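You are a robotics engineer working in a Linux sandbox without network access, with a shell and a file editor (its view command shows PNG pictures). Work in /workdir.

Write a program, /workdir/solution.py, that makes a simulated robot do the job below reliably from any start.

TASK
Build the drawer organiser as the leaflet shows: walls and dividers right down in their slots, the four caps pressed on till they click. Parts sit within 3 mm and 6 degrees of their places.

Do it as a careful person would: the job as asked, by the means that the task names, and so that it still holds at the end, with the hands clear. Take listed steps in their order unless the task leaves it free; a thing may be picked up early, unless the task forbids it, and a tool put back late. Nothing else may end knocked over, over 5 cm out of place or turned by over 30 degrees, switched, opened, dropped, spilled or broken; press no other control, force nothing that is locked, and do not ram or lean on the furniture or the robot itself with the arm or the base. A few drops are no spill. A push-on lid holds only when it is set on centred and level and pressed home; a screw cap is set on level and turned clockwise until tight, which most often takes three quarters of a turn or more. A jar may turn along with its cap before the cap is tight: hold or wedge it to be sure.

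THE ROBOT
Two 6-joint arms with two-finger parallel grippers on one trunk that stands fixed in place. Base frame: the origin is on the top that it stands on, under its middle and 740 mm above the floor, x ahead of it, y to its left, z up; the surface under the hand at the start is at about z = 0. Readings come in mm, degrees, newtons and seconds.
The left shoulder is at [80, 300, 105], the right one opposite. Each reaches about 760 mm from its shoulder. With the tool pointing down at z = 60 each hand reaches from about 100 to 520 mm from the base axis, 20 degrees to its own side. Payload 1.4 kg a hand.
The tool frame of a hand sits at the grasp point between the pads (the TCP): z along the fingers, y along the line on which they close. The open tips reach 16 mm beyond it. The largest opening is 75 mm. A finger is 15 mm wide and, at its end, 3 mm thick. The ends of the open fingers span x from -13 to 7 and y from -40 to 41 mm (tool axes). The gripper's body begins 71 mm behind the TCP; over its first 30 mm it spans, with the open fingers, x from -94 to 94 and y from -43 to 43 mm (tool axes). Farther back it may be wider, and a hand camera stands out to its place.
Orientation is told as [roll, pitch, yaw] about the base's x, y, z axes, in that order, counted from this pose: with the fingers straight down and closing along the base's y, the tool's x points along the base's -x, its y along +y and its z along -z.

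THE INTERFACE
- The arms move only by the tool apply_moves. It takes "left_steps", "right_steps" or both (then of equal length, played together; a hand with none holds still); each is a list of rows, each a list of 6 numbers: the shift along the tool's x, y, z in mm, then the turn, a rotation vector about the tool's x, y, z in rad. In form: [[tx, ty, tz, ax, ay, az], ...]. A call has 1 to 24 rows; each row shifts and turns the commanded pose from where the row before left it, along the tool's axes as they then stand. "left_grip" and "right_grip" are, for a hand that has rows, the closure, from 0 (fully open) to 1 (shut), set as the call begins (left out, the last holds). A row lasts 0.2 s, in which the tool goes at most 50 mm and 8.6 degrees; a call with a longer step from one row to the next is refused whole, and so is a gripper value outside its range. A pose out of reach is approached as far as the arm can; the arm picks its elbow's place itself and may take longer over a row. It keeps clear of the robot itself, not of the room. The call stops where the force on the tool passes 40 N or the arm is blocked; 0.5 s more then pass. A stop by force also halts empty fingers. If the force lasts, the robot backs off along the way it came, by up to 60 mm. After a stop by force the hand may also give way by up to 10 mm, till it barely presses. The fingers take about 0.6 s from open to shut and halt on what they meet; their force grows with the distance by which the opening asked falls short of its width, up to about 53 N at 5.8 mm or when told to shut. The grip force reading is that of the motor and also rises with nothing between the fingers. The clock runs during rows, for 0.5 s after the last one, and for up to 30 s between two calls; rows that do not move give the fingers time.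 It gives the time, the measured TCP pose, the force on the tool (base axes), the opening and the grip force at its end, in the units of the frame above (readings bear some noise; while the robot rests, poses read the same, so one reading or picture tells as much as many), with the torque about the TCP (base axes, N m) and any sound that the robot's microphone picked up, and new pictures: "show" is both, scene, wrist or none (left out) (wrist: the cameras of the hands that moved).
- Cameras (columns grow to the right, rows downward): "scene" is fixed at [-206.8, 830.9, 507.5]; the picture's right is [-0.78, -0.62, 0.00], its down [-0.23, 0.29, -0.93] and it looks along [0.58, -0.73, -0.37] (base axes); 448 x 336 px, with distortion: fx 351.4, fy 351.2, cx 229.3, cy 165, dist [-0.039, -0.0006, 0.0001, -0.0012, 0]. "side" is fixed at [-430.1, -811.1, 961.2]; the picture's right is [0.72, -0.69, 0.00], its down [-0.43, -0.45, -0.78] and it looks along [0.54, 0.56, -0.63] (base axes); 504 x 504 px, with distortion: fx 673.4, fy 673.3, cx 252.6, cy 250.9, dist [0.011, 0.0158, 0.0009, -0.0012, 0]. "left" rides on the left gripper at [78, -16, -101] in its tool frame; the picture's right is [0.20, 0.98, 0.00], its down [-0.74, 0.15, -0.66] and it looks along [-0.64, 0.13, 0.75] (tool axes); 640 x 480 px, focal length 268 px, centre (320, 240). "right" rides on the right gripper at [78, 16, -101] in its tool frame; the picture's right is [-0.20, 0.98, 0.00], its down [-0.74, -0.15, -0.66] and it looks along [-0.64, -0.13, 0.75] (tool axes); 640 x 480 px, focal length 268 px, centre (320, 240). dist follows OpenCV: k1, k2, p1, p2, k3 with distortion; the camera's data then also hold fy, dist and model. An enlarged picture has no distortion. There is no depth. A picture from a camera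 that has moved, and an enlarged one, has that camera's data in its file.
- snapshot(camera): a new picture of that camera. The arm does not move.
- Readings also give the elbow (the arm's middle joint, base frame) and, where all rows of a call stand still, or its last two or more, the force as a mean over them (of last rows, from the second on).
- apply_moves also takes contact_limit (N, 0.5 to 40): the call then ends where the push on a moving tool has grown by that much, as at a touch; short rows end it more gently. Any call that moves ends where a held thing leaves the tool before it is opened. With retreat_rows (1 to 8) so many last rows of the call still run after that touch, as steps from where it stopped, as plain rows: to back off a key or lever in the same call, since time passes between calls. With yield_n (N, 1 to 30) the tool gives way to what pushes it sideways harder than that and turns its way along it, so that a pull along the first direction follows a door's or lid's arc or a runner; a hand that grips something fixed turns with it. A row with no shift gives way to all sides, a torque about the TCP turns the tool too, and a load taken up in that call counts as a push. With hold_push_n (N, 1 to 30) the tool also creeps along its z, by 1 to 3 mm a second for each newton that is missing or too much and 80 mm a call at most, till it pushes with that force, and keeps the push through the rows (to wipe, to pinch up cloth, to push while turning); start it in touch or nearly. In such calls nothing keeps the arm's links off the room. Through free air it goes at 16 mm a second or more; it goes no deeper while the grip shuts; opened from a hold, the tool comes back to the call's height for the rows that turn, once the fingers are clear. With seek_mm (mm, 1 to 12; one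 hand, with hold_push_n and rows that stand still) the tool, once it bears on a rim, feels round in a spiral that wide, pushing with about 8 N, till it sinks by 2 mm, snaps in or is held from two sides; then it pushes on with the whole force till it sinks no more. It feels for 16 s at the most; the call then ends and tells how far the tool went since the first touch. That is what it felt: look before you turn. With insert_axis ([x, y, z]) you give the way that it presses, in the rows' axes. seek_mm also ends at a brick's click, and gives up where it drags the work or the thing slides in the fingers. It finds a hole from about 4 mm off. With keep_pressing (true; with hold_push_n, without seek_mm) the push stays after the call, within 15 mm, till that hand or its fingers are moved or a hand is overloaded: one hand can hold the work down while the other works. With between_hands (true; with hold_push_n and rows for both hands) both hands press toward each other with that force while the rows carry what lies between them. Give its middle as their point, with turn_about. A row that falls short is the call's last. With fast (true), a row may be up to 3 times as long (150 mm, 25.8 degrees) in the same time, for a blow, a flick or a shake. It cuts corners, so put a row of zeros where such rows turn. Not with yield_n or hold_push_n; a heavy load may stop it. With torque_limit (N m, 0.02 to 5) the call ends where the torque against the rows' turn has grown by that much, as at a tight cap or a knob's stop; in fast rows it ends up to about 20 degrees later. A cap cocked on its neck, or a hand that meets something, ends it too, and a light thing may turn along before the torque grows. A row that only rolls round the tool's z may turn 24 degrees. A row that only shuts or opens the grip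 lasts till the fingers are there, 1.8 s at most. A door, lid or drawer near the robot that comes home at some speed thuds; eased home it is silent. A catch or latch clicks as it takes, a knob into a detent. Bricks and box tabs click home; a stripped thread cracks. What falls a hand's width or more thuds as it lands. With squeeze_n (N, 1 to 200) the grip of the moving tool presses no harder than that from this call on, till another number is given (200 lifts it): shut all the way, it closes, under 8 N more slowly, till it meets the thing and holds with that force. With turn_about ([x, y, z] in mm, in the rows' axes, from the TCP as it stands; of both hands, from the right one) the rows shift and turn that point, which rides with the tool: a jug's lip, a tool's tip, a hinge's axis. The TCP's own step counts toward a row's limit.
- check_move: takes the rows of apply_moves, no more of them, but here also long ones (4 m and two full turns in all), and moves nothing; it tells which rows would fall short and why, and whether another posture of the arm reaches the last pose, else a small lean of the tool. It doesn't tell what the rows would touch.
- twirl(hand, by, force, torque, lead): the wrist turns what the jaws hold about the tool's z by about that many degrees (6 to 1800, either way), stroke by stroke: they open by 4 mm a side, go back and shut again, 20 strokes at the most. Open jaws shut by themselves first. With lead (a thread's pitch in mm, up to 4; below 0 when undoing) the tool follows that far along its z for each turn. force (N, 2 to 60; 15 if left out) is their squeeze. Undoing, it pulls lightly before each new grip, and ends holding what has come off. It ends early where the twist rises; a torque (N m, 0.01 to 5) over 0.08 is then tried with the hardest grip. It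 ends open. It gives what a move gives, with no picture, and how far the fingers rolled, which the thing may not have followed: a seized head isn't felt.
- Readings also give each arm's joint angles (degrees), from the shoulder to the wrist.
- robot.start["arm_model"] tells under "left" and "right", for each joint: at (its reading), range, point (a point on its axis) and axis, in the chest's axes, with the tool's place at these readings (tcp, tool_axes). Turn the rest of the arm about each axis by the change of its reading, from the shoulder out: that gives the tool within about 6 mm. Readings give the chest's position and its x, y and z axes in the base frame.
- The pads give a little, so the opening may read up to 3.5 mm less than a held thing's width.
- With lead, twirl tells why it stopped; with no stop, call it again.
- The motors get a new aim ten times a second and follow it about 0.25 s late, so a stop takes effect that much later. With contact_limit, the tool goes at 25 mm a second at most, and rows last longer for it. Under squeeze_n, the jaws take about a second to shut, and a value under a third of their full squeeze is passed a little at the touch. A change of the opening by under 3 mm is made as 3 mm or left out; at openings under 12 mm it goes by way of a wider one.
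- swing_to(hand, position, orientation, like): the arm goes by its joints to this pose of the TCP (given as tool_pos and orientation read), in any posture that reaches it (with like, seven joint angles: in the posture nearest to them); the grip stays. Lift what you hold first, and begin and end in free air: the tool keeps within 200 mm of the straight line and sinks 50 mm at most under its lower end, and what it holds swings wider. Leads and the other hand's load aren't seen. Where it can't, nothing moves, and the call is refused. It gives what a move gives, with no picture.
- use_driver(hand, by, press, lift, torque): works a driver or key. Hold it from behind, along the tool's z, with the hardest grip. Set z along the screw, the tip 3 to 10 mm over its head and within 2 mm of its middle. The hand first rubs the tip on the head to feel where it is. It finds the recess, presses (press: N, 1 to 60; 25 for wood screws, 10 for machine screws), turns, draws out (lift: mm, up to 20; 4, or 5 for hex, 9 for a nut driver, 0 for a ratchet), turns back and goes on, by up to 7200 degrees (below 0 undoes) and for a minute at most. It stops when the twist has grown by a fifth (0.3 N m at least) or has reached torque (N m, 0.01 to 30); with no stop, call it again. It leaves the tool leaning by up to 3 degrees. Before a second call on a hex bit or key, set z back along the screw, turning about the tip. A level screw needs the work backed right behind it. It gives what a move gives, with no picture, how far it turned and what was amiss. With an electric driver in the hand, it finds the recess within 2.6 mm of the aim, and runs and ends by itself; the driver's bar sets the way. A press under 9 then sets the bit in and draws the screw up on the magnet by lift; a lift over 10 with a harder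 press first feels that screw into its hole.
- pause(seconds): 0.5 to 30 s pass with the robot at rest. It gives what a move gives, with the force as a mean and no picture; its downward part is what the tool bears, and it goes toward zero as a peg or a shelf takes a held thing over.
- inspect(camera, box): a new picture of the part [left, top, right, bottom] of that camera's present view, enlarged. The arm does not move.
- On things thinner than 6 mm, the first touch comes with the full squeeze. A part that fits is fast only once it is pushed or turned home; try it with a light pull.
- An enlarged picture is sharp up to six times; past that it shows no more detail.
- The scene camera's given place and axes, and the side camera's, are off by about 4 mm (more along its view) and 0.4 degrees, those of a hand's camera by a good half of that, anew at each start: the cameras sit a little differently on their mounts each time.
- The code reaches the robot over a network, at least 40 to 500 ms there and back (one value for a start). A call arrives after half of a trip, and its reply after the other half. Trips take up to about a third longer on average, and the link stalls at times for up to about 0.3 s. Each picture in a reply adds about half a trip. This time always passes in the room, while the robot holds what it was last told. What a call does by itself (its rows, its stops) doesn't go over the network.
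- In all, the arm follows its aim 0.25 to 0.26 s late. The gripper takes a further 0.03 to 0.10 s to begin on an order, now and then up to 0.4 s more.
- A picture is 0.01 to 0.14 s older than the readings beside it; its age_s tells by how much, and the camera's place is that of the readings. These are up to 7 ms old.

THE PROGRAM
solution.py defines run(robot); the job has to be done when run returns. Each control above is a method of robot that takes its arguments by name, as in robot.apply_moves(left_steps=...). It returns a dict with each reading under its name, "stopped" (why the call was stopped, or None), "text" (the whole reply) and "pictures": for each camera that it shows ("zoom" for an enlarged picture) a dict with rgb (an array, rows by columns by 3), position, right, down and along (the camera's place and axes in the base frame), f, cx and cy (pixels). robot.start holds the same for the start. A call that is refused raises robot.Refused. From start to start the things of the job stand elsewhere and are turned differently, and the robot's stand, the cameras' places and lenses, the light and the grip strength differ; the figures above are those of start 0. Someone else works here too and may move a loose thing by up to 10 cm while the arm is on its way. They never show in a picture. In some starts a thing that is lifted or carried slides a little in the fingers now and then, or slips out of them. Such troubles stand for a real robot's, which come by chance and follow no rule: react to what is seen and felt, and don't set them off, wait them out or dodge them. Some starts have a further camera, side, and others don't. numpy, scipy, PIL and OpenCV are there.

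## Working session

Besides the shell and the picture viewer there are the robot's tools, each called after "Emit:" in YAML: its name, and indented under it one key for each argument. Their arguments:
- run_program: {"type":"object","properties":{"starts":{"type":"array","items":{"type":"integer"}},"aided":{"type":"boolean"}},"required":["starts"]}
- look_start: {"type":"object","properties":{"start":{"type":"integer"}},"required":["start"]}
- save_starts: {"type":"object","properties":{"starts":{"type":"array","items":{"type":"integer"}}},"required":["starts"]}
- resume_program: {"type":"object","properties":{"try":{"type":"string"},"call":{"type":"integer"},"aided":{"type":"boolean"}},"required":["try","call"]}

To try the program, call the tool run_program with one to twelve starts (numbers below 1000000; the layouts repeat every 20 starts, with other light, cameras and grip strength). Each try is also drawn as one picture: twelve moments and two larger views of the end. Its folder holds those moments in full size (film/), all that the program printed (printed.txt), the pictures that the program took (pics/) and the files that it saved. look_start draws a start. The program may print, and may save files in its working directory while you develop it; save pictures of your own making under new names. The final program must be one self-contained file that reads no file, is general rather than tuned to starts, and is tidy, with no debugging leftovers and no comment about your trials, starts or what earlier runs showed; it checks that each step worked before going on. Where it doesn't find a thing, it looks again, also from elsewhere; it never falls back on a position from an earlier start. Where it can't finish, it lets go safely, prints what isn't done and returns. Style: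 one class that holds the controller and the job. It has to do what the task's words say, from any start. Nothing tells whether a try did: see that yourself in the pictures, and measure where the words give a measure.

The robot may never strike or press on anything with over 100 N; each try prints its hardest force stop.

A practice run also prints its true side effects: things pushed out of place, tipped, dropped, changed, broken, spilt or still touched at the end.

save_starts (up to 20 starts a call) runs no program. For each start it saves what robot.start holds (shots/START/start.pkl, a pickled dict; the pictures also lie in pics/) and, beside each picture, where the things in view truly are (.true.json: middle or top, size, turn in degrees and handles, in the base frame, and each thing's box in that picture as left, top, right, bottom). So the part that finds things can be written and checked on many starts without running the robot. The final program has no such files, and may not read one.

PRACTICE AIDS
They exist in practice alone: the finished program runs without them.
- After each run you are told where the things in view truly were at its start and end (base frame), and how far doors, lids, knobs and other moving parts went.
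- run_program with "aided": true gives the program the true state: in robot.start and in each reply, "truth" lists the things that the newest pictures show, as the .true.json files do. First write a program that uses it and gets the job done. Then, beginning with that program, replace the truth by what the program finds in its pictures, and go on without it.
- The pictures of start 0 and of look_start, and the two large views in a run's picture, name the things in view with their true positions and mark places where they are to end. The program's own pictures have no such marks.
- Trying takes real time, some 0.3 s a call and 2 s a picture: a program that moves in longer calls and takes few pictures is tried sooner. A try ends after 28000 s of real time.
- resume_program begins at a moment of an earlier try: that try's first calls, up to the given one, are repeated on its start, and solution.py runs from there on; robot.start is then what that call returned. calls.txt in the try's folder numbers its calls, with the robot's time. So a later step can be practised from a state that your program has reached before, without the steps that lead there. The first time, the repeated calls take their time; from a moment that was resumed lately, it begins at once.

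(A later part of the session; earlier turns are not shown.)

Emit:
run_program:
  starts: [390,399,400,401,402,406,408,410,416,419]
  aided: true

```text
start 390: the program ran to its end; ended at 1898 s after 1206 calls; force stops 0; side effects: none; picture: runs/055_start390/film.png
truly, at the start (base frame, mm): organiser bottom middle [334.0, -109.0, 6.0], turned -169.0 degrees; corner post middle [369.0, 274.0, 21.0], turned -28.0 degrees; corner post middle [430.0, 31.0, 19.0], turned -79.0 degrees; corner post middle [405.0, 174.0, 41.0], turned -90.0 degrees; corner post middle [382.0, 81.0, 41.0], turned 82.0 degrees; long organiser wall middle [248.0, 205.0, 37.0], turned -90.0 degrees; short organiser wall middle [325.0, -311.0, 37.0], turned 0.0 degrees; long organiser wall middle [294.0, 205.0, 37.0], turned -90.0 degrees; short organiser wall middle [325.0, -359.0, 37.0], turned 0.0 degrees; long divider middle [338.0, 205.0, 37.0], turned -90.0 degrees; cross divider middle [325.0, -407.0, 37.0], turned 0.0 degrees; cross divider middle [326.0, -455.0, 37.0], turned 0.0 degrees; cross divider middle [326.0, -503.0, 37.0], turned 0.0 degrees; post cap middle [524.0, 273.0, 9.0], turned -179.0 degrees; post cap middle [382.0, 235.0, 17.0], turned -31.0 degrees; post cap middle [470.0, 174.0, 19.0], turned -90.0 degrees
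truly, at the end (base frame, mm): organiser bottom middle [334.0, -109.0, 6.0], turned -169.0 degrees; corner post middle [196.0, -46.0, 35.0], turned -79.0 degrees; corner post middle [438.0, 0.0, 35.0], turned -169.0 degrees; corner post middle [229.0, -219.0, 35.0], turned 11.0 degrees; corner post middle [471.0, -173.0, 35.0], turned 100.0 degrees; long organiser wall middle [317.0, -23.0, 40.0], turned -169.0 degrees; short organiser wall middle [455.0, -86.0, 40.0], turned -79.0 degrees; long organiser wall middle [350.0, -196.0, 40.0], turned -169.0 degrees; short organiser wall middle [213.0, -133.0, 40.0], turned 101.0 degrees; long divider middle [333.0, -109.0, 40.0], turned -169.0 degrees; cross divider middle [402.0, -96.0, 40.0], turned -79.0 degrees; cross divider middle [349.0, -106.0, 40.0], turned 101.0 degrees; cross divider middle [288.0, -118.0, 40.0], turned 101.0 degrees; post cap middle [229.0, -219.0, 68.0], turned 101.0 degrees; post cap middle [471.0, -173.0, 68.0], turned -80.0 degrees; post cap middle [438.0, 0.0, 68.0], turned -79.0 degrees
The organiser is built.
failed 1

start 399: the program ran to its end; ended at 2179 s after 1214 calls; force stops 0; side effects: none; picture: runs/055_start399/film.png
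truly, at the start (base frame, mm): organiser bottom middle [403.0, 51.0, 6.0], turned 170.0 degrees; corner post middle [439.0, 447.0, 33.0], turned 179.0 degrees; corner post middle [593.0, 212.0, 32.0], turned -44.0 degrees; corner post middle [439.0, 241.0, 30.0], turned 51.0 degrees; corner post middle [466.0, 189.0, 12.0], turned -165.0 degrees; long organiser wall middle [248.0, 355.0, 37.0], turned -90.0 degrees; short organiser wall middle [318.0, -149.0, 37.0], turned 5.0 degrees; long organiser wall middle [294.0, 355.0, 37.0], turned -90.0 degrees; short organiser wall middle [322.0, -197.0, 37.0], turned 5.0 degrees; long divider middle [340.0, 355.0, 37.0], turned -90.0 degrees; cross divider middle [326.0, -245.0, 37.0], turned 5.0 degrees; cross divider middle [330.0, -292.0, 37.0], turned 5.0 degrees; cross divider middle [335.0, -340.0, 37.0], turned 5.0 degrees; post cap middle [471.0, 448.0, 19.0], turned -91.0 degrees; post cap middle [470.0, 386.0, 19.0], turned -90.0 degrees; post cap middle [470.0, 324.0, 19.0], turned -90.0 degrees
truly, at the end (base frame, mm): organiser bottom middle [403.0, 51.0, 6.0], turned 170.0 degrees; corner post middle [296.0, 158.0, 35.0], turned -99.0 degrees; corner post middle [510.0, -56.0, 35.0], turned 80.0 degrees; corner post middle [539.0, 117.0, 35.0], turned 171.0 degrees; corner post middle [267.0, -16.0, 35.0], turned -9.0 degrees; long organiser wall middle [388.0, -36.0, 40.0], turned 171.0 degrees; short organiser wall middle [524.0, 31.0, 40.0], turned 80.0 degrees; long organiser wall middle [417.0, 138.0, 40.0], turned 171.0 degrees; short organiser wall middle [281.0, 71.0, 40.0], turned 80.0 degrees; long divider middle [402.0, 51.0, 40.0], turned 171.0 degrees; cross divider middle [472.0,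 39.0, 40.0], turned 81.0 degrees; cross divider middle [418.0, 48.0, 40.0], turned 81.0 degrees; cross divider middle [357.0, 58.0, 40.0], turned 81.0 degrees; post cap middle [539.0, 117.0, 68.0], turned 170.0 degrees; post cap middle [510.0, -56.0, 68.0], turned -10.0 degrees; post cap middle [296.0, 158.0, 68.0], turned -99.0 degrees
The organiser is built.
failed 1

start 400: the program ran to its end; ended at 1967 s after 1090 calls; force stops 0; side effects: none; picture: runs/055_start400/film.png
truly, at the start (base frame, mm): organiser bottom middle [310.0, -68.0, 6.0], turned -1.0 degrees; corner post middle [377.0, 328.0, 41.0], turned -166.0 degrees; corner post middle [435.0, 96.0, 32.0], turned 102.0 degrees; corner post middle [405.0, 224.0, 41.0], turned -90.0 degrees; corner post middle [375.0, 130.0, 41.0], turned -27.0 degrees; long organiser wall middle [248.0, 255.0, 37.0], turned -90.0 degrees; short organiser wall middle [353.0, -248.0, 37.0], turned -11.0 degrees; long organiser wall middle [294.0, 255.0, 37.0], turned -90.0 degrees; short organiser wall middle [344.0, -295.0, 37.0], turned -11.0 degrees; long divider middle [340.0, 255.0, 37.0], turned -90.0 degrees; cross divider middle [335.0, -342.0, 37.0], turned -11.0 degrees; cross divider middle [326.0, -389.0, 37.0], turned -11.0 degrees; cross divider middle [317.0, -436.0, 37.0], turned -11.0 degrees; post cap middle [438.0, 359.0, 18.0], turned 39.0 degrees; post cap middle [470.0, 286.0, 19.0], turned -90.0 degrees; post cap middle [470.0, 224.0, 19.0], turned -90.0 degrees
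truly, at the end (base frame, mm): organiser bottom middle [310.0, -68.0, 6.0], turned -1.0 degrees; corner post middle [431.0, -158.0, 35.0], turned 89.0 degrees; corner post middle [434.0, 18.0, 35.0], turned 179.0 degrees; corner post middle [185.0, -154.0, 35.0], turned -1.0 degrees; corner post middle [188.0, 22.0, 35.0], turned -91.0 degrees; long organiser wall middle [311.0, 20.0, 40.0], turned -1.0 degrees; short organiser wall middle [433.0, -70.0, 40.0], turned 89.0 degrees; long organiser wall middle [308.0, -156.0, 40.0], turned -1.0 degrees; short organiser wall middle [187.0, -66.0, 40.0], turned 89.0 degrees; long divider middle [310.0, -68.0, 40.0], turned -1.0 degrees; cross divider middle [356.0, -69.0, 40.0], turned 89.0 degrees; cross divider middle [293.0, -68.0, 40.0], turned 89.0 degrees; cross divider middle [240.0, -68.0, 40.0], turned 89.0 degrees; post cap middle [188.0, 22.0, 68.0], turned -91.0 degrees; post cap middle [431.0, -158.0, 68.0], turned -1.0 degrees; post cap middle [434.0, 18.0, 68.0], turned 179.0 degrees
The organiser is built.
failed 3

start 401: the program ran to its end; ended at 2957 s after 1597 calls; force stops 0; side effects: none; picture: runs/055_start401/film.png
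truly, at the start (base frame, mm): organiser bottom middle [351.0, 23.0, 6.0], turned -177.0 degrees; corner post middle [405.0, 448.0, 41.0], turned -90.0 degrees; corner post middle [390.0, 201.0, 32.0], turned -43.0 degrees; corner post middle [405.0, 324.0, 41.0], turned -90.0 degrees; corner post middle [405.0, 262.0, 41.0], turned -90.0 degrees; long organiser wall middle [248.0, 355.0, 37.0], turned -90.0 degrees; short organiser wall middle [335.0, -160.0, 37.0], turned 0.0 degrees; long organiser wall middle [294.0, 355.0, 37.0], turned -90.0 degrees; short organiser wall middle [335.0, -208.0, 37.0], turned 0.0 degrees; long divider middle [340.0, 355.0, 37.0], turned -90.0 degrees; cross divider middle [335.0, -256.0, 37.0], turned 0.0 degrees; cross divider middle [334.0, -304.0, 37.0], turned 0.0 degrees; cross divider middle [334.0, -352.0, 37.0], turned 0.0 degrees; post cap middle [496.0, 455.0, 18.0], turned -170.0 degrees; post cap middle [431.0, 376.0, 18.0], turned 86.0 degrees; post cap middle [470.0, 324.0, 19.0], turned -90.0 degrees
truly, at the end (base frame, mm): organiser bottom middle [351.0, 23.0, 6.0], turned -177.0 degrees; corner post middle [480.0, -58.0, 35.0], turned 93.0 degrees; corner post middle [469.0, 118.0, 35.0], turned -176.0 degrees; corner post middle [224.0, 104.0, 35.0], turned -87.0 degrees; corner post middle [234.0, -72.0, 35.0], turned 3.0 degrees; long organiser wall middle [357.0, -65.0, 40.0], turned -177.0 degrees; short organiser wall middle [475.0, 30.0, 40.0], turned -87.0 degrees; long organiser wall middle [347.0, 111.0, 40.0], turned -177.0 degrees; short organiser wall middle [228.0, 15.0, 40.0], turned 93.0 degrees; long divider middle [352.0, 22.0, 40.0], turned -177.0 degrees; cross divider middle [422.0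, 26.0, 40.0], turned 93.0 degrees; cross divider middle [368.0, 23.0, 40.0], turned 93.0 degrees; cross divider middle [306.0, 20.0, 40.0], turned 93.0 degrees; post cap middle [480.0, -58.0, 68.0], turned -177.0 degrees; post cap middle [469.0, 118.0, 68.0], turned 94.0 degrees; post cap middle [234.0, -72.0, 68.0], turned -177.0 degrees
The organiser is built.
failed 6

start 402: the program ran to its end; ended at 1923 s after 1151 calls; force stops 0; side effects: none; picture: runs/055_start402/film.png
truly, at the start (base frame, mm): organiser bottom middle [325.0, 47.0, 6.0], turned 91.0 degrees; corner post middle [405.0, 448.0, 41.0], turned -90.0 degrees; corner post middle [470.0, 234.0, 41.0], turned -148.0 degrees; corner post middle [369.0, 308.0, 38.0], turned -5.0 degrees; corner post middle [384.0, 166.0, 24.0], turned 30.0 degrees; long organiser wall middle [248.0, 355.0, 37.0], turned -90.0 degrees; short organiser wall middle [283.0, -167.0, 37.0], turned 4.0 degrees; long organiser wall middle [294.0, 355.0, 37.0], turned -90.0 degrees; short organiser wall middle [286.0, -214.0, 37.0], turned 4.0 degrees; long divider middle [338.0, 355.0, 37.0], turned -90.0 degrees; cross divider middle [289.0, -262.0, 37.0], turned 4.0 degrees; cross divider middle [293.0, -310.0, 37.0], turned 4.0 degrees; cross divider middle [296.0, -358.0, 37.0], turned 4.0 degrees; post cap middle [470.0, 448.0, 19.0], turned -90.0 degrees; post cap middle [446.0, 361.0, 17.0], turned 33.0 degrees; post cap middle [494.0, 306.0, 17.0], turned 55.0 degrees
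truly, at the end (base frame, mm): organiser bottom middle [325.0, 47.0, 6.0], turned 91.0 degrees; corner post middle [240.0, -77.0, 35.0], turned 1.0 degrees; corner post middle [411.0, 172.0, 35.0], turned -179.0 degrees; corner post middle [235.0, 169.0, 35.0], turned -89.0 degrees; corner post middle [416.0, -74.0, 35.0], turned 91.0 degrees; long organiser wall middle [414.0, 48.0, 40.0], turned 91.0 degrees; short organiser wall middle [327.0, -76.0, 40.0], turned 1.0 degrees; long organiser wall middle [238.0, 46.0, 40.0], turned 91.0 degrees; short organiser wall middle [324.0, 170.0, 40.0], turned 1.0 degrees; long divider middle [326.0, 48.0, 40.0], turned 91.0 degrees; cross divider middle [327.0, -22.0, 40.0], turned 1.0 degrees; cross divider middle [326.0, 32.0, 40.0], turned 1.0 degrees; cross divider middle [325.0, 94.0, 40.0], turned 1.0 degrees; post cap middle [416.0, -74.0, 68.0], turned 91.0 degrees; post cap middle [411.0, 172.0, 68.0], turned 91.0 degrees; post cap middle [235.0, 169.0, 68.0], turned 91.0 degrees
The organiser is built.
failed 2

start 406: the program ran to its end; ended at 2166 s after 1339 calls; force stops 0; side effects: none; picture: runs/055_start406/film.png
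truly, at the start (base frame, mm): organiser bottom middle [355.0, -167.0, 6.0], turned 3.0 degrees; corner post middle [405.0, 248.0, 41.0], turned -90.0 degrees; corner post middle [405.0, 186.0, 41.0], turned -90.0 degrees; corner post middle [365.0, 93.0, 21.0], turned 18.0 degrees; corner post middle [455.0, -7.0, 12.0], turned 60.0 degrees; long organiser wall middle [248.0, 155.0, 37.0], turned -90.0 degrees; short organiser wall middle [282.0, -345.0, 37.0], turned 10.0 degrees; long organiser wall middle [294.0, 155.0, 37.0], turned -90.0 degrees; short organiser wall middle [290.0, -392.0, 37.0], turned 10.0 degrees; long divider middle [340.0, 155.0, 37.0], turned -90.0 degrees; cross divider middle [298.0, -440.0, 37.0], turned 10.0 degrees; cross divider middle [307.0, -487.0, 37.0], turned 10.0 degrees; cross divider middle [315.0, -534.0, 37.0], turned 10.0 degrees; post cap middle [470.0, 248.0, 19.0], turned -90.0 degrees; post cap middle [433.0, 146.0, 17.0], turned -8.0 degrees; post cap middle [470.0, 124.0, 19.0], turned -90.0 degrees
truly, at the end (base frame, mm): organiser bottom middle [356.0, -167.0, 6.0], turned 3.0 degrees; corner post middle [483.0, -249.0, 35.0], turned 93.0 degrees; corner post middle [474.0, -73.0, 35.0], turned -177.0 degrees; corner post middle [228.0, -85.0, 35.0], turned -87.0 degrees; corner post middle [237.0, -261.0, 35.0], turned 3.0 degrees; long organiser wall middle [351.0, -79.0, 40.0], turned -177.0 degrees; short organiser wall middle [479.0, -161.0, 40.0], turned 93.0 degrees; long organiser wall middle [360.0, -255.0, 40.0], turned -177.0 degrees; short organiser wall middle [232.0, -173.0, 40.0], turned 93.0 degrees; long divider middle [356.0, -167.0, 40.0], turned -177.0 degrees; cross divider middle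 [425.0, -163.0, 40.0], turned 93.0 degrees; cross divider middle [371.0, -166.0, 40.0], turned 93.0 degrees; cross divider middle [310.0, -169.0, 40.0], turned 93.0 degrees; post cap middle [483.0, -249.0, 68.0], turned 3.0 degrees; post cap middle [474.0, -73.0, 68.0], turned 2.0 degrees; post cap middle [237.0, -261.0, 68.0], turned 93.0 degrees
The organiser is built.
failed 2

start 408: the program ran to its end; ended at 2803 s after 1483 calls; force stops 0; side effects: none; picture: runs/055_start408/film.png
truly, at the start (base frame, mm): organiser bottom middle [374.0, -148.0, 6.0], turned -172.0 degrees; corner post middle [405.0, 298.0, 41.0], turned -90.0 degrees; corner post middle [535.0, 49.0, 32.0], turned 177.0 degrees; corner post middle [372.0, 183.0, 41.0], turned 11.0 degrees; corner post middle [377.0, 127.0, 41.0], turned 93.0 degrees; long organiser wall middle [248.0, 205.0, 37.0], turned -90.0 degrees; short organiser wall middle [294.0, -315.0, 37.0], turned -4.0 degrees; long organiser wall middle [294.0, 205.0, 37.0], turned -90.0 degrees; short organiser wall middle [291.0, -363.0, 37.0], turned -4.0 degrees; long divider middle [340.0, 205.0, 37.0], turned -90.0 degrees; cross divider middle [288.0, -410.0, 37.0], turned -4.0 degrees; cross divider middle [285.0, -458.0, 37.0], turned -4.0 degrees; cross divider middle [282.0, -506.0, 37.0], turned -4.0 degrees; post cap middle [502.0, 299.0, 18.0], turned 73.0 degrees; post cap middle [431.0, 241.0, 17.0], turned 69.0 degrees; post cap middle [470.0, 174.0, 19.0], turned -90.0 degrees
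truly, at the end (base frame, mm): organiser bottom middle [374.0, -148.0, 6.0], turned -172.0 degrees; corner post middle [265.0, -253.0, 35.0], turned 9.0 degrees; corner post middle [483.0, -43.0, 35.0], turned -171.0 degrees; corner post middle [239.0, -79.0, 35.0], turned -82.0 degrees; corner post middle [509.0, -217.0, 35.0], turned 98.0 degrees; long organiser wall middle [361.0, -61.0, 40.0], turned -171.0 degrees; short organiser wall middle [252.0, -166.0, 40.0], turned 98.0 degrees; long organiser wall middle [387.0, -235.0, 40.0], turned -171.0 degrees; short organiser wall middle [496.0, -130.0, 40.0], turned -81.0 degrees; long divider middle [375.0, -148.0, 40.0], turned -171.0 degrees; cross divider middle [444.0, -138.0, 40.0], turned 98.0 degrees; cross divider middle [390.0, -146.0, 40.0], turned 98.0 degrees; cross divider middle [329.0, -155.0, 40.0], turned 98.0 degrees; post cap middle [239.0, -79.0, 68.0], turned 8.0 degrees; post cap middle [509.0, -217.0, 68.0], turned 9.0 degrees; post cap middle [483.0, -43.0, 68.0], turned -81.0 degrees
The organiser is built.
failed 4

start 410: the program ran to its end; ended at 3846 s after 2295 calls; force stops 1, the hardest at 40 N; side effects: none; picture: runs/055_start410/film.png
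truly, at the start (base frame, mm): organiser bottom middle [334.0, -109.0, 6.0], turned -169.0 degrees; corner post middle [369.0, 274.0, 21.0], turned -28.0 degrees; corner post middle [430.0, 31.0, 19.0], turned -79.0 degrees; corner post middle [405.0, 174.0, 41.0], turned -90.0 degrees; corner post middle [382.0, 81.0, 41.0], turned 82.0 degrees; long organiser wall middle [248.0, 205.0, 37.0], turned -90.0 degrees; short organiser wall middle [325.0, -311.0, 37.0], turned 0.0 degrees; long organiser wall middle [294.0, 205.0, 37.0], turned -90.0 degrees; short organiser wall middle [325.0, -359.0, 37.0], turned 0.0 degrees; long divider middle [338.0, 205.0, 37.0], turned -90.0 degrees; cross divider middle [325.0, -407.0, 37.0], turned 0.0 degrees; cross divider middle [326.0, -455.0, 37.0], turned 0.0 degrees; cross divider middle [326.0, -503.0, 37.0], turned 0.0 degrees; post cap middle [524.0, 273.0, 9.0], turned -179.0 degrees; post cap middle [382.0, 235.0, 17.0], turned -31.0 degrees; post cap middle [470.0, 174.0, 19.0], turned -90.0 degrees
truly, at the end (base frame, mm): organiser bottom middle [334.0, -109.0, 6.0], turned -169.0 degrees; corner post middle [196.0, -43.0, 37.0], turned -79.0 degrees; corner post middle [294.0, -268.0, 20.0], turned 55.0 degrees; corner post middle [230.0, -218.0, 35.0], turned 9.0 degrees; corner post middle [523.0, 150.0, 16.0], turned -175.0 degrees; long organiser wall middle [313.0, -6.0, 39.0], turned -162.0 degrees; short organiser wall middle [418.0, 363.0, 13.0], turned -26.0 degrees; long organiser wall middle [502.0, -377.0, 3.0], turned 106.0 degrees; short organiser wall middle [213.0, -131.0, 40.0], turned 101.0 degrees; long divider middle [334.0, -95.0, 40.0], turned -163.0 degrees; cross divider middle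 [401.0, -75.0, 40.0], turned -77.0 degrees; cross divider middle [350.0, -90.0, 40.0], turned 103.0 degrees; cross divider middle [290.0, -108.0, 40.0], turned 103.0 degrees; post cap middle [490.0, -186.0, 8.0], turned 101.0 degrees; post cap middle [382.0, 235.0, 17.0], turned -31.0 degrees; post cap middle [277.0, -292.0, 33.0], turned 56.0 degrees
Stopped: no progress after many tries
Not done: post, long wall, short wall, cap, cap, cap
failed 6

start 416: the program ran to its end; ended at 2193 s after 1119 calls; force stops 0; side effects: none; picture: runs/055_start416/film.png
truly, at the start (base frame, mm): organiser bottom middle [339.0, -3.0, 6.0], turned -84.0 degrees; corner post middle [429.0, 404.0, 41.0], turned 19.0 degrees; corner post middle [405.0, 336.0, 41.0], turned -90.0 degrees; corner post middle [448.0, 140.0, 12.0], turned 46.0 degrees; corner post middle [369.0, 241.0, 21.0], turned 16.0 degrees; long organiser wall middle [248.0, 305.0, 37.0], turned -90.0 degrees; short organiser wall middle [265.0, -206.0, 37.0], turned 7.0 degrees; long organiser wall middle [294.0, 305.0, 37.0], turned -90.0 degrees; short organiser wall middle [270.0, -254.0, 37.0], turned 7.0 degrees; long divider middle [338.0, 305.0, 37.0], turned -90.0 degrees; cross divider middle [276.0, -301.0, 37.0], turned 7.0 degrees; cross divider middle [281.0, -349.0, 37.0], turned 7.0 degrees; cross divider middle [287.0, -397.0, 37.0], turned 7.0 degrees; post cap middle [500.0, 398.0, 18.0], turned -64.0 degrees; post cap middle [503.0, 343.0, 18.0], turned -54.0 degrees; post cap middle [495.0, 203.0, 18.0], turned -116.0 degrees
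truly, at the end (base frame, mm): organiser bottom middle [339.0, -3.0, 6.0], turned -84.0 degrees; corner post middle [440.0, -117.0, 35.0], turned 96.0 degrees; corner post middle [415.0, 128.0, 35.0], turned -174.0 degrees; corner post middle [240.0, 110.0, 35.0], turned -84.0 degrees; corner post middle [264.0, -135.0, 35.0], turned 5.0 degrees; long organiser wall middle [427.0, 5.0, 40.0], turned 96.0 degrees; short organiser wall middle [328.0, 119.0, 40.0], turned 6.0 degrees; long organiser wall middle [252.0, -12.0, 40.0], turned 96.0 degrees; short organiser wall middle [352.0, -126.0, 40.0], turned 6.0 degrees; long divider middle [340.0, -4.0, 40.0], turned 96.0 degrees; cross divider middle [336.0, 42.0, 40.0], turned 6.0 degrees; cross divider middle [342.0, -20.0, 40.0], turned 6.0 degrees; cross divider middle [347.0, -73.0, 40.0], turned 6.0 degrees; post cap middle [264.0, -135.0, 68.0], turned -175.0 degrees; post cap middle [440.0, -117.0, 68.0], turned -84.0 degrees; post cap middle [415.0, 128.0, 68.0], turned -84.0 degrees
The organiser is built.
failed 2

start 419: the program ran to its end; ended at 2719 s after 1548 calls; force stops 0; side effects: none; picture: runs/055_start419/film.png
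truly, at the start (base frame, mm): organiser bottom middle [403.0, 51.0, 6.0], turned 170.0 degrees; corner post middle [439.0, 447.0, 33.0], turned 179.0 degrees; corner post middle [593.0, 212.0, 32.0], turned -44.0 degrees; corner post middle [439.0, 241.0, 30.0], turned 51.0 degrees; corner post middle [466.0, 189.0, 12.0], turned -165.0 degrees; long organiser wall middle [248.0, 355.0, 37.0], turned -90.0 degrees; short organiser wall middle [318.0, -149.0, 37.0], turned 5.0 degrees; long organiser wall middle [294.0, 355.0, 37.0], turned -90.0 degrees; short organiser wall middle [322.0, -197.0, 37.0], turned 5.0 degrees; long divider middle [340.0, 355.0, 37.0], turned -90.0 degrees; cross divider middle [326.0, -245.0, 37.0], turned 5.0 degrees; cross divider middle [330.0, -292.0, 37.0], turned 5.0 degrees; cross divider middle [335.0, -340.0, 37.0], turned 5.0 degrees; post cap middle [471.0, 448.0, 19.0], turned -91.0 degrees; post cap middle [470.0, 386.0, 19.0], turned -90.0 degrees; post cap middle [470.0, 324.0, 19.0], turned -90.0 degrees
truly, at the end (base frame, mm): organiser bottom middle [403.0, 51.0, 6.0], turned 170.0 degrees; corner post middle [296.0, 158.0, 35.0], turned -99.0 degrees; corner post middle [510.0, -56.0, 35.0], turned 81.0 degrees; corner post middle [539.0, 118.0, 35.0], turned 170.0 degrees; corner post middle [267.0, -16.0, 35.0], turned -9.0 degrees; long organiser wall middle [388.0, -36.0, 40.0], turned 171.0 degrees; short organiser wall middle [524.0, 31.0, 40.0], turned 80.0 degrees; long organiser wall middle [417.0, 138.0, 40.0], turned 171.0 degrees; short organiser wall middle [281.0, 71.0, 40.0], turned 80.0 degrees; long divider middle [403.0, 51.0, 40.0], turned 171.0 degrees; cross divider middle [472.0,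 40.0, 40.0], turned 81.0 degrees; cross divider middle [418.0, 48.0, 40.0], turned 81.0 degrees; cross divider middle [357.0, 58.0, 40.0], turned 81.0 degrees; post cap middle [296.0, 158.0, 68.0], turned 81.0 degrees; post cap middle [267.0, -16.0, 68.0], turned 171.0 degrees; post cap middle [539.0, 118.0, 68.0], turned 170.0 degrees
The organiser is built.
failed 1
```

```bash
cd /workdir/dev; for d in ../runs/055_start*; do echo "== $d"; grep -E "INJECTED|FLIPPED" -B1 $d/say.txt | grep -E "INJECTED|FLIPPED|way up" | cut -c1-120; done; cat sy.py
```

```text
== ../runs/055_start390
== ../runs/055_start399
INJECTED [472.8 169.   12.7] [-0.3  1.   0. ]
way up post [-43.6  -3.4 -24.4 -65.9]
FLIPPED
== ../runs/055_start400
INJECTED [353.8 133.9  72.9] [-0.  0. -1.]
way up post [-28.1   6.9  -4.  -38.1]
FLIPPED
== ../runs/055_start401
INJECTED [400.5 327.2  75.2] [-0.  0. -1.]
way up post [-73.   -8.1  32.7 -35. ]
FLIPPED
== ../runs/055_start402
INJECTED [384.6 132.4  24.9] [-0.1  1.   0. ]
way up post [  2.7   5.1 -34.8 -48.1]
FLIPPED
== ../runs/055_start406
INJECTED [360.8  59.9  22. ] [ 0.3  1.  -0. ]
== ../runs/055_start408
INJECTED [373.6 182.3  74.3] [ 0.  0. -1.]
way up post [-41.9 -35.7 -61.9 -69.3]
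FLIPPED
== ../runs/055_start410
INJECTED [355.3 243.1  21.7] [ 0.5  0.9 -0. ]
way up post [-47.2 -18.1 -25.4 -54.2]
FLIPPED
== ../runs/055_start416
INJECTED [460.8 103.   12.6] [-0.1  1.   0. ]
way up post [-66.6 -40.4 -62.3 -86.7]
FLIPPED
== ../runs/055_start419
INJECTED [473.  167.9  11.8] [-0.3  1.   0. ]
way up post [-55.4 -30.  -52.5 -78. ]
FLIPPED
# sy.py RUN [from [to]] [-v]: condensed say.txt
import re,sys,glob
a=[x for x in sys.argv[1:] if x!='-v']; v='-v' in sys.argv
lo=int(a[1]) if len(a)>1 else 0; hi=int(a[2]) if len(a)>2 else 10**6
for d in sorted(glob.glob('/workdir/runs/'+a[0]+'*')):
    print('==',d[14:]); on=lo==0
    for l in open(d+'/say.txt'):
        m=re.match(r'PLAN (\d+)',l)
        if m: on=lo<=int(m.group(1))<hi
        if on and (v or not l.startswith(('lower','over','in ','plate','grip miss','width','witness','rack')) and not (l.startswith('hold') and 'SLID' not in l)): print(re.sub(r' +',' ',l.strip()).replace('[ ','[')[:130])
```

```bash
cd /workdir/dev; grep -nE "PLAN|FAILED|LOST|UNSEATED|HIGH|CAME|STOP|MEND|LAY|ASIDE|NUDGE|FLIPPED|NO PLATE" ../runs/055_start410/say.txt | cut -c1-130 | head -90
```

```text
42:PLAN 235 post loose [435.  48.  14.] -> [-123.  -88.] right set down 8.36 t6 cpu32 mb427
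46:PLAN 251 post held [435.  49.  14.] -> [-123.  -88.] right set down 7.44 t6 cpu35 mb427
50:PLAN 266 post loose [ 174. -133.    9.] -> [-123.  -88.] right put 2.09 t7 cpu36 mb427
54:PLAN 278 post held [ 175. -135.   10.] -> [-123.  -88.] right put 1.45 t7 cpu36 mb427
80:PLAN 354 post loose [381.  78.  18.] -> [-123.   88.] right put 2.18 t9 cpu39 mb427
84:PLAN 363 post held [381.  79.  18.] -> [-123.   88.] right put 1.38 t9 cpu39 mb427
114:PLAN 424 post loose [405. 170.  19.] -> [123.  88.] left set down 6.53 t10 cpu43 mb427
118:PLAN 438 post held [405. 171.  19.] -> [123.  88.] left set down 5.93 t11 cpu45 mb427
122:PLAN 453 post loose [175.  29.   9.] -> [123.  88.] right put 1.42 t11 cpu46 mb427
126:PLAN 465 post held [174.  29.   8.] -> [123.  88.] right put 0.84 t11 cpu46 mb427
138:PLAN 482 post loose [355. 243.  22.] -> [123. -88.] left hand over 21.67 t12 cpu50 mb427
142:PLAN 495 post held [353. 243.  21.] -> [123. -88.] left hand over 17.66 t12 cpu53 mb427
145:FLIPPED
149:FAILED 503
150:PLAN 503 post held [353. 243.  21.] -> [123. -88.] left hand over 10.37 t13 cpu55 mb427
156:PLAN 524 post held [265. -69. 179.] -> [123. -88.] right put 0.80 t14 cpu56 mb427
179:PLAN 561 short wall loose [ 319. -314.    8.] -> [-123.    0.] right put 2.78 t15 cpu58 mb427
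183:PLAN 568 short wall held [ 320. -314.    8.] -> [-123.    0.] right put 2.00 t15 cpu58 mb427
213:FAILED 639
214:PLAN 639 short wall held [ 320. -314.    8.] -> [-123.    0.] right put 4.99 t18 cpu60 mb427
248:FAILED 715
249:PLAN 715 short wall held [ 320. -314.    8.] -> [-123.    0.] right put 8.00 t21 cpu62 mb427
286:PLAN 786 long wall loose [249. 203.   7.] -> [  0. -88.] right put 1.98 t23 cpu64 mb427
290:PLAN 798 long wall held [249. 205.   8.] -> [  0. -88.] right put 0.98 t23 cpu64 mb427
303:PLAN 818 short wall loose [ 319. -362.    9.] -> [123.   0.] right put 1.43 t24 cpu65 mb427
307:PLAN 825 short wall held [ 320. -361.    9.] -> [123.   0.] right put 0.89 t24 cpu65 mb427
320:PLAN 845 long wall loose [295. 203.   7.] -> [ 0. 88.] right put 2.34 t25 cpu66 mb427
324:PLAN 855 long wall held [296. 206.   7.] -> [ 0. 88.] right put 1.35 t25 cpu66 mb427
343:FAILED 884
344:PLAN 884 long wall held [296. 206.   7.] -> [ 0. 88.] right hand over 17.57 t26 cpu68 mb427
349:PLAN 905 long wall held [445. -64. 109.] -> [ 0. 88.] left hand over 9.88 t27 cpu69 mb427
354:PLAN 925 long wall held [429.  40. 129.] -> [ 0. 88.] right put 0.94 t28 cpu69 mb427
380:PLAN 958 long divider loose [341. 202.   8.] -> [0. 0.] right put 2.55 t29 cpu71 mb427
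384:PLAN 970 long divider held [343. 205.   7.] -> [0. 0.] right put 1.27 t30 cpu71 mb427
417:HIGH post
424:PLAN 1041 cross divider loose [ 319. -410.    9.] -> [-70.2   0. ] right put 2.05 t32 cpu75 mb427
428:PLAN 1055 cross divider held [ 320. -409.    9.] -> [-70.2   0. ] right put 1.29 t32 cpu75 mb427
477:HIGH post
483:PLAN 1147 cross divider loose [ 319. -458.    9.] -> [-16.   0.] right put 1.72 t35 cpu79 mb427
487:PLAN 1154 cross divider held [ 319. -458.    9.] -> [-16.   0.] right put 1.04 t35 cpu79 mb427
535:PLAN 1224 cross divider loose [ 319. -506.   10.] -> [45.8  0. ] right put 1.61 t38 cpu85 mb427
539:PLAN 1235 cross divider held [ 318. -506.   10.] -> [45.8  0. ] right put 0.91 t38 cpu85 mb427
577:HIGH post
584:PLAN 1300 cap loose [470. 169.  19.] -> [-123.  -88.] left put 4.61 t40 cpu91 mb427
588:PLAN 1312 cap held [471. 170.  18.] -> [-123.  -88.] left put 2.07 t40 cpu91 mb427
605:PLAN 1346 cap loose [526. 269.  10.] -> [-123.   88.] left hand over 15.92 t41 cpu100 mb427
609:PLAN 1358 cap held [524. 269.  10.] -> [-123.   88.] left hand over 12.68 t41 cpu102 mb427
619:PLAN 1381 cap held [407.  -5. 226.] -> [-123.   88.] right put 1.52 t42 cpu104 mb427
656:FAILED 1462
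657:PLAN 1462 cap held [407.  -5. 226.] -> [-123.   88.] right put 5.20 t45 cpu106 mb427
688:[1529] STOP stopped in row 1 (right hand): the force on the tool passed its limit at 40 N (the readings are from after the sto
712:HIGH long wall
729:UNSEATED short wall
734:NO PLATE left
739:NO PLATE right
744:NO PLATE left
749:NO PLATE right
751:UNSEATED post
756:NO PLATE left
761:NO PLATE right
766:NO PLATE left
771:NO PLATE right
775:MEND CAP loose 1 62.96
785:ASIDE 1701 cap [ 479.2 -182.3   19.6] inf
787:NUDGE 18.09 [25.2  3.7  0. ] 36.43 35.72 35.76
788:ASIDE 1710 post [458.8   4.4  13.8] 2.35
804:ASIDE 1776 short wall [342.2 -98.4  70. ] inf
806:NUDGE 86.06 [  3.5 -62.1   0. ] 72.22 71.05 71.13
816:PLAN 1816 post loose [330. 397.  12.] -> [-123.  -88.] left hand over 43.07 t54 cpu164 mb562
820:CAME ALONG 23.20
821:CAME ALONG 23.00
822:CAME ALONG 10.90
823:FAILED 1840
844:HIGH long wall
855:UNSEATED long wall
866:HIGH post
876:NO PLATE left
881:NO PLATE right
886:NO PLATE left
891:NO PLATE right
902:NO PLATE left
907:NO PLATE right
914:HIGH cap
933:ASIDE 2049 long wall [ 342.7 -189.7   12.7] 1.31
937:PLAN 2066 post loose [339. 417.  65.] -> [-123.  -88.] left hand over 40.78 t61 cpu195 mb562
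941:PLAN 2075 post held [340. 417.  64.] -> [-123.  -88.] left hand over 39.81 t61 cpu198 mb562
947:PLAN 2096 post held [403. -26. 181.] -> [-123.  -88.] right set down 30.32 t62 cpu200 mb562
951:PLAN 2112 post loose [ 414. -218.    9.] -> [-123.  -88.] right set down 30.47 t62 cpu203 mb562
955:PLAN 2124 post held [ 415. -219.    7.] -> [-123.  -88.] right set down 29.96 t63 cpu205 mb562
959:PLAN 2140 post loose [ 369. -253.    9.] -> [-123.  -88.] right set down 30.43 t64 cpu209 mb562
```

```bash
cd /workdir/dev; sed -n '50,80p;179,286p' ../runs/055_start410/say.txt | sed 's/  */ /g; s/\[ /[/g' | cut -c1-135
```

```text
PLAN 266 post loose [174. -133. 9.] -> [-123. -88.] right put 2.09 t7 cpu36 mb427
sight post right q 0.86 155 [0.8 -1.6 0.7 -0.9 0.4 0.2]
grip miss [-0.4 -0.3 -0. ]
width 23.20
PLAN 278 post held [175. -135. 10.] -> [-123. -88.] right put 1.45 t7 cpu36 mb427
witness [0.8] [-341.6 -55.9 134.8]
calibrate right 0.93 209
plate right 1 [-0.5 0.6 -0. ]
hold 1 0.87 0.87 97 mv 0.30 [-0.1 0.3 -0.2 0.4 0. -0. ]
way up post [58.2 66.4 40.2 32.3]
over [0.6 1. 14.1]
in 310 [-0.1 0.7 8.1]
over [1.9 1.1 16.4]
in 317 [1. 3. 7.8]
witness [0.6] [-289.9 -32.8 126.1]
calibrate left 0.90 210
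plate left 1 [0.1 -0.4 -0.1]
calibrate right 0.96 226
plate right 0 [0.5 0.3 0. ]
calibrate left 0.91 64
hold 2 0.84 0.84 230 mv 0.08 [-0.1 0. -0.3 -0. -0.3 0.2]
way up post [74.5 96.1 97.9 77.9]
over [-1.3 -0.7 12.8]
in 338 [-1. 0.4 -0.1]
lower 338 [-1. 0.4 -0.1] 0
calibrate left 0.91 329
plate left 1 [0.3 -0.1 0.2]
calibrate right 0.84 471
plate right 0 [-0.6 -0.3 -0.1]
seat post 0.82 0.82 454 [0.1]
PLAN 354 post loose [381. 78. 18.] -> [-123. 88.] right put 2.18 t9 cpu39 mb427
PLAN 561 short wall loose [319. -314. 8.] -> [-123. 0.] right put 2.78 t15 cpu58 mb427
sight short wall right q 0.82 147 [0.4 -0.7 0.1 0.1 -0. 0.1]
grip miss [0.3 0.9 -0.6]
width 5.30
PLAN 568 short wall held [320. -314. 8.] -> [-123. 0.] right put 2.00 t15 cpu58 mb427
calibrate right 0.82 457
plate right 1 [0.1 0. 0.1]
hold 1 0.94 0.94 51 mv 8.82 [0. 0.2 -0. -0.1 0. 0. ]
over [-0.8 -0.9 57.9 -0.9 0.5 57.7]
in 580 [-2.4 -0. 51.8 -2.4 0.1 50.6]
over [1.2 1.7 59.6 1.2 1.8 60.1]
in 584 [-2.2 -0.2 51.8 -2.3 0.3 49.5]
witness [-0.3] [-199.7 -26.9 53.9]
calibrate left 0.84 234
plate left 1 [-0. -0.5 -0. ]
calibrate right 0.79 361
plate right 0 [-0. 0. -0.]
calibrate left 0.88 173
hold 2 0.61 0.96 175 mv 2.08 SLID [2. -0. -1.6 0. 0.5 0.3]
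over [-0.3 3. 57.1 -0.3 3.4 57.3]
in 602 [-0.3 3.1 55. -0.3 3. 54.5]
over [0. 4.5 60.9 0. 4.1 60.8]
in 609 [-1.4 5.1 54.8 -1.4 5.2 54.5]
witness [-0.] [-223.2 11.8 51.8]
calibrate left 0.83 357
plate left 1 [-0.2 0. 0. ]
calibrate right 0.81 330
plate right 0 [0. -0.1 -0. ]
calibrate left 0.91 26
hold 2 0.93 0.93 169 mv 0.03 [0.1 0.2 -0. 0. -0. -0.2]
over [-0.5 3.1 59. -0.5 3.2 59.6]
in 630 [-1.8 2.5 54.4 -1.8 2.7 54. ]
over [-1.7 4. 58.4 -1.7 3.6 58.8]
in 637 [-5.8 3. 54.9 -5.8 3.7 51.4]
FAILED 639
PLAN 639 short wall held [320. -314. 8.] -> [-123. 0.] right put 4.99 t18 cpu60 mb427
witness [0.7] [-316.5 23.4 90.6]
calibrate left 0.85 406
plate left 1 [0.1 -0. -0. ]
calibrate right 0.83 429
plate right 0 [0.2 0. 0. ]
calibrate left 0.97 57
hold 2 0.93 0.94 148 mv 0.77 [-0.5 0.1 0.1 -0.1 -0.2 -0.1]
over [-0.2 2.8 60.1 -0.2 2.7 59.9]
in 656 [-1.1 2.5 54.5 -1.1 2.1 54.2]
over [-1.8 1.8 59.9 -1.8 1.9 60.1]
in 661 [-3.4 2.4 54.3 -3.4 2.4 54. ]
witness [0.1] [-199.7 54.7 36.8]
calibrate left 0.96 240
plate left 1 [-0.6 -0.1 -0.1]
calibrate right 0.81 354
plate right 0 [0.2 0.1 0. ]
calibrate left 0.99 28
hold 2 0.94 0.93 151 mv 0.03 [-0.2 -0.1 -0. -0. -0.2 0.1]
over [-0.6 2.3 60.6 -0.6 2.9 61. ]
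in 680 [-1.7 3.9 54.5 -1.7 3.2 54.2]
over [0.9 1.7 56.7 0.9 2. 56.9]
in 687 [-0.1 3.2 54.5 -0.1 3.4 54.1]
witness [0.1] [-221.1 28.7 55.9]
calibrate left 0.91 345
plate left 1 [-0.1 -0.3 0.1]
calibrate right 0.81 370
plate right 0 [0.2 0.2 -0. ]
calibrate left 0.85 145
hold 2 0.86 0.86 158 mv 0.05 [0.4 0. -0.3 0.1 -0.1 -0. ]
over [-0.3 3.2 59.2 -0.3 3.1 59.9]
in 706 [-0.5 5.2 54.9 -0.5 4.8 54.8]
over [0.6 3.9 62.7 0.6 4.9 62.6]
in 713 [-3.1 7.8 55.4 -3.1 6.7 54.7]
FAILED 715
PLAN 715 short wall held [320. -314. 8.] -> [-123. 0.] right put 8.00 t21 cpu62 mb427
witness [0.6] [-194.6 -27.7 44.5]
calibrate left 0.87 212
plate left 1 [-0.2 -0.3 0.1]
calibrate right 0.83 356
plate right 0 [0.4 -0.1 0. ]
calibrate left 0.95 54
hold 2 0.95 0.95 144 mv 0.12 [-0.3 0.1 0. -0. -0.4 -0.1]
over [-0.1 3.7 60.6 -0.1 3.6 60.3]
in 734 [-1.7 4. 54.5 -1.7 4.3 54.3]
over [-2.4 4.8 61.6 -2.5 3.9 61.2]
in 741 [-4.8 4.7 54.9 -4.8 4.5 54.2]
witness [0.3] [-264.1 43.8 50.5]
calibrate left 0.88 282
plate left 1 [-0.7 0.5 -0.2]
calibrate right 0.82 436
plate right 0 [0.4 0. 0. ]
calibrate left 0.98 82
hold 2 0.94 0.93 184 mv 0.03 [-0.4 0. 0.2 -0.1 -0.4 -0.1]
over [0.5 2.6 58.9 0.5 2.7 59.2]
in 762 [-1. 1.4 42.8 -1. 1. 43.1]
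lower 762 [-1. 1.4 42.8 -1. 1. 43.1] 0
lower 763 [-0.6 1.1 31.6 -0.6 0.9 32.1] 0
over [0.2 -0.2 30.3 0.2 -0.4 30.2]
in 768 [-0.2 0.8 18.4 -0.2 0.4 18.3]
lower 768 [-0.2 0.8 18.4 -0.2 0.4 18.3] 0
lower 769 [-0.6 0.9 8.2 -0.7 0.7 8.1] 0
lower 770 [-0.2 0.9 -1. -0.2 0.3 -0.8] 0
calibrate left 0.84 599
plate left 1 [0.4 -0.3 0. ]
calibrate right 0.85 718
plate right 0 [-0.3 0.3 -0. ]
seat short wall 0.86 0.84 229 [0. -0.1]
seat post 0.87 0.88 193 [0.]
seat post 0.85 0.85 312 [-0.1]
seat post 0.72 0.72 384 [0.1]
seat post 0.86 0.86 219 [-0.4]
PLAN 786 long wall loose [249. 203. 7.] -> [0. -88.] right put 1.98 t23 cpu64 mb427
```

```bash
cd /workdir/dev; cat devkit.py | head -120
```

```text
# ======================================= dev only
import pickle, time, os, resource
np.set_printoptions(precision=2,suppress=True,linewidth=190); cv2.setNumThreads(1)
class Counting:
    def __init__(s,r): s.r=r; s.n=0; s.start=r.start; s.Refused=r.Refused; s.truth=r.start.get('truth'); s.log=[]
    def __getattr__(s,name):
        def f(**k):
            s.n+=1; r=getattr(s.r,name)(**k); s.truth=r.get('truth') or s.truth
            if name=='check_move':
                open('log.txt','a').write('%d check %s\n'%(s.n,r['text'][:150])); return r
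            with open('log.txt','a') as o:
                hs=[h for h in SIDE if h+'_steps' in k]
                o.write('%d %s '%(s.n,name)+' '.join('%s rows %d pos %s F %s M %s w %s J %s'%(h,len(k[h+'_steps']),r[h+'_tool_pos'],r[h+'_force'],r[h+'_moment'],r[h+'_grip_width'],r[h+'_joint angles']) for h in hs)+' '+' / '.join(l for l in r['text'].split('\n') if not l.startswith(('left_','right_','chest','time','truth')))[:300]+'\n')
            if r.get('stopped'): say('[%d] STOP'%s.n,r['stopped'])
            for l in r['text'].split('\n'):
                if 'sound' in l or 'hear' in l: say('[%d]'%s.n,l)
            return r
        return f
def canvas(v,k=1,g=.7): return cv2.resize(np.uint8(255*np.clip(v.image[...,::-1]/255.,0,1)**g),None,fx=k,fy=k,interpolation=cv2.INTER_CUBIC)
def overlay(v,pieces,col=(0,255,0),r=5):
    img=canvas(v)
    for i,(sh,T) in enumerate(pieces):
        ix=visible_edges(v,sh,T,pieces[:i]+pieces[i+1:])
        for u in project(v,carry(T,sh.points[ix]))[0]: cv2.circle(img,tuple(np.int32(u*8)),r,col,-1,cv2.LINE_AA,3)
    return img
def deg(x): return np.r_[x[:3],x[3:]/RAD]
T0=time.time(); CKS=set()
def clock(): return 't%.0f cpu%.0f mb%d'%((time.time()-T0)/60,time.process_time(),resource.getrusage(resource.RUSAGE_SELF).ru_maxrss/1024)
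def say(*a):
    with open('say.txt','a') as o: print(*[np.round(x,1).ravel() if isinstance(x,np.ndarray) else '%.2f'%x if isinstance(x,float) else x for x in a],file=o)
MAXCALLS=1900
def checkpoint(b,name):
    if b.robot.n>MAXCALLS and name!='end': raise RuntimeError('too many calls (dev)')
    if name in CKS: return
    CKS.add(name); pickle.dump(({k:v for k,v in b.__dict__.items() if k not in('robot','reply')},b.robot.n),open(f'ck_{name}.pkl','wb')); say('checkpoint',name,b.robot.n,clock())
def restore(b,path):
    d,n=pickle.load(open(path,'rb')); b.__dict__.update(d); b.robot.n=n
def verdict(b):
    checkpoint(b,'end'); print('failed',open('say.txt').read().count('FAILED'))
def pack(v):
    d={k:x for k,x in vars(v).items() if k not in('image','distances','gold','free','between')}
    d.update({k:cv2.imencode('.png',np.uint8(np.clip(getattr(v,k)+.5*(k=='image'),0,255)))[1] for k in('image','free','between')}); return d
def shot(b,vs,pieces,tag,prior=None,others=()):
    cv2.imwrite('o%04d_%s.jpg'%(b.robot.n,tag),np.hstack([overlay(v,pieces) for v in vs[-4:]]))
    kind=[k for k in SHAPES if SHAPES[k].radius==pieces[0][0].radius]
    if prior is not None: pickle.dump(dict(views=[pack(v) for v in vs],kind=kind[0],prior=prior,fit=pieces[0][1],others=[(s.boxes,s.solids,T) for s,T in others],truth=b.robot.truth,bottom=b.bottom(),tools={h:b.tool(h) for h in SIDE}),open('v%04d_%s.pkl'%(b.robot.n,tag),'wb'))
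_send=Builder.send
def send(s,hand,*a,**k):
    ok=_send(s,hand,*a,**k); arm=s.arms[hand]
    with open('lag.txt','a') as o: print(s.robot.n,hand,*np.round(arm.joints,2),*np.round(solve_joints(hand,arm.command)-arm.joints,2),file=o)
    return ok
Builder.send=send
FAILS=[0]; MAXFAIL=9
def failed(b,done):
    if done: return
    say('FAILED',b.robot.n); FAILS[0]+=1
    if FAILS[0]>=MAXFAIL: raise RuntimeError('too many failures (dev)')
def resume(robot,path):
    b=Builder(Counting(robot)); restore(b,path)
    for p in b.parts: p.shape=SHAPES[p.kind]; p.__dict__.update({**vars(make_part(p.kind,p.pose)),**vars(p)})
    b.racks=[(RACKS[i][0],T) for i,(_,T) in enumerate(b.racks)]; b.assembly=joined([(SHAPES['bottom'],EYE)]+[(p.shape,p.place) for p in b.parts if p.state=='placed'])
    Builder.get_bearings=Builder.survey=Builder.choose_direction=lambda s:0
    return b
```

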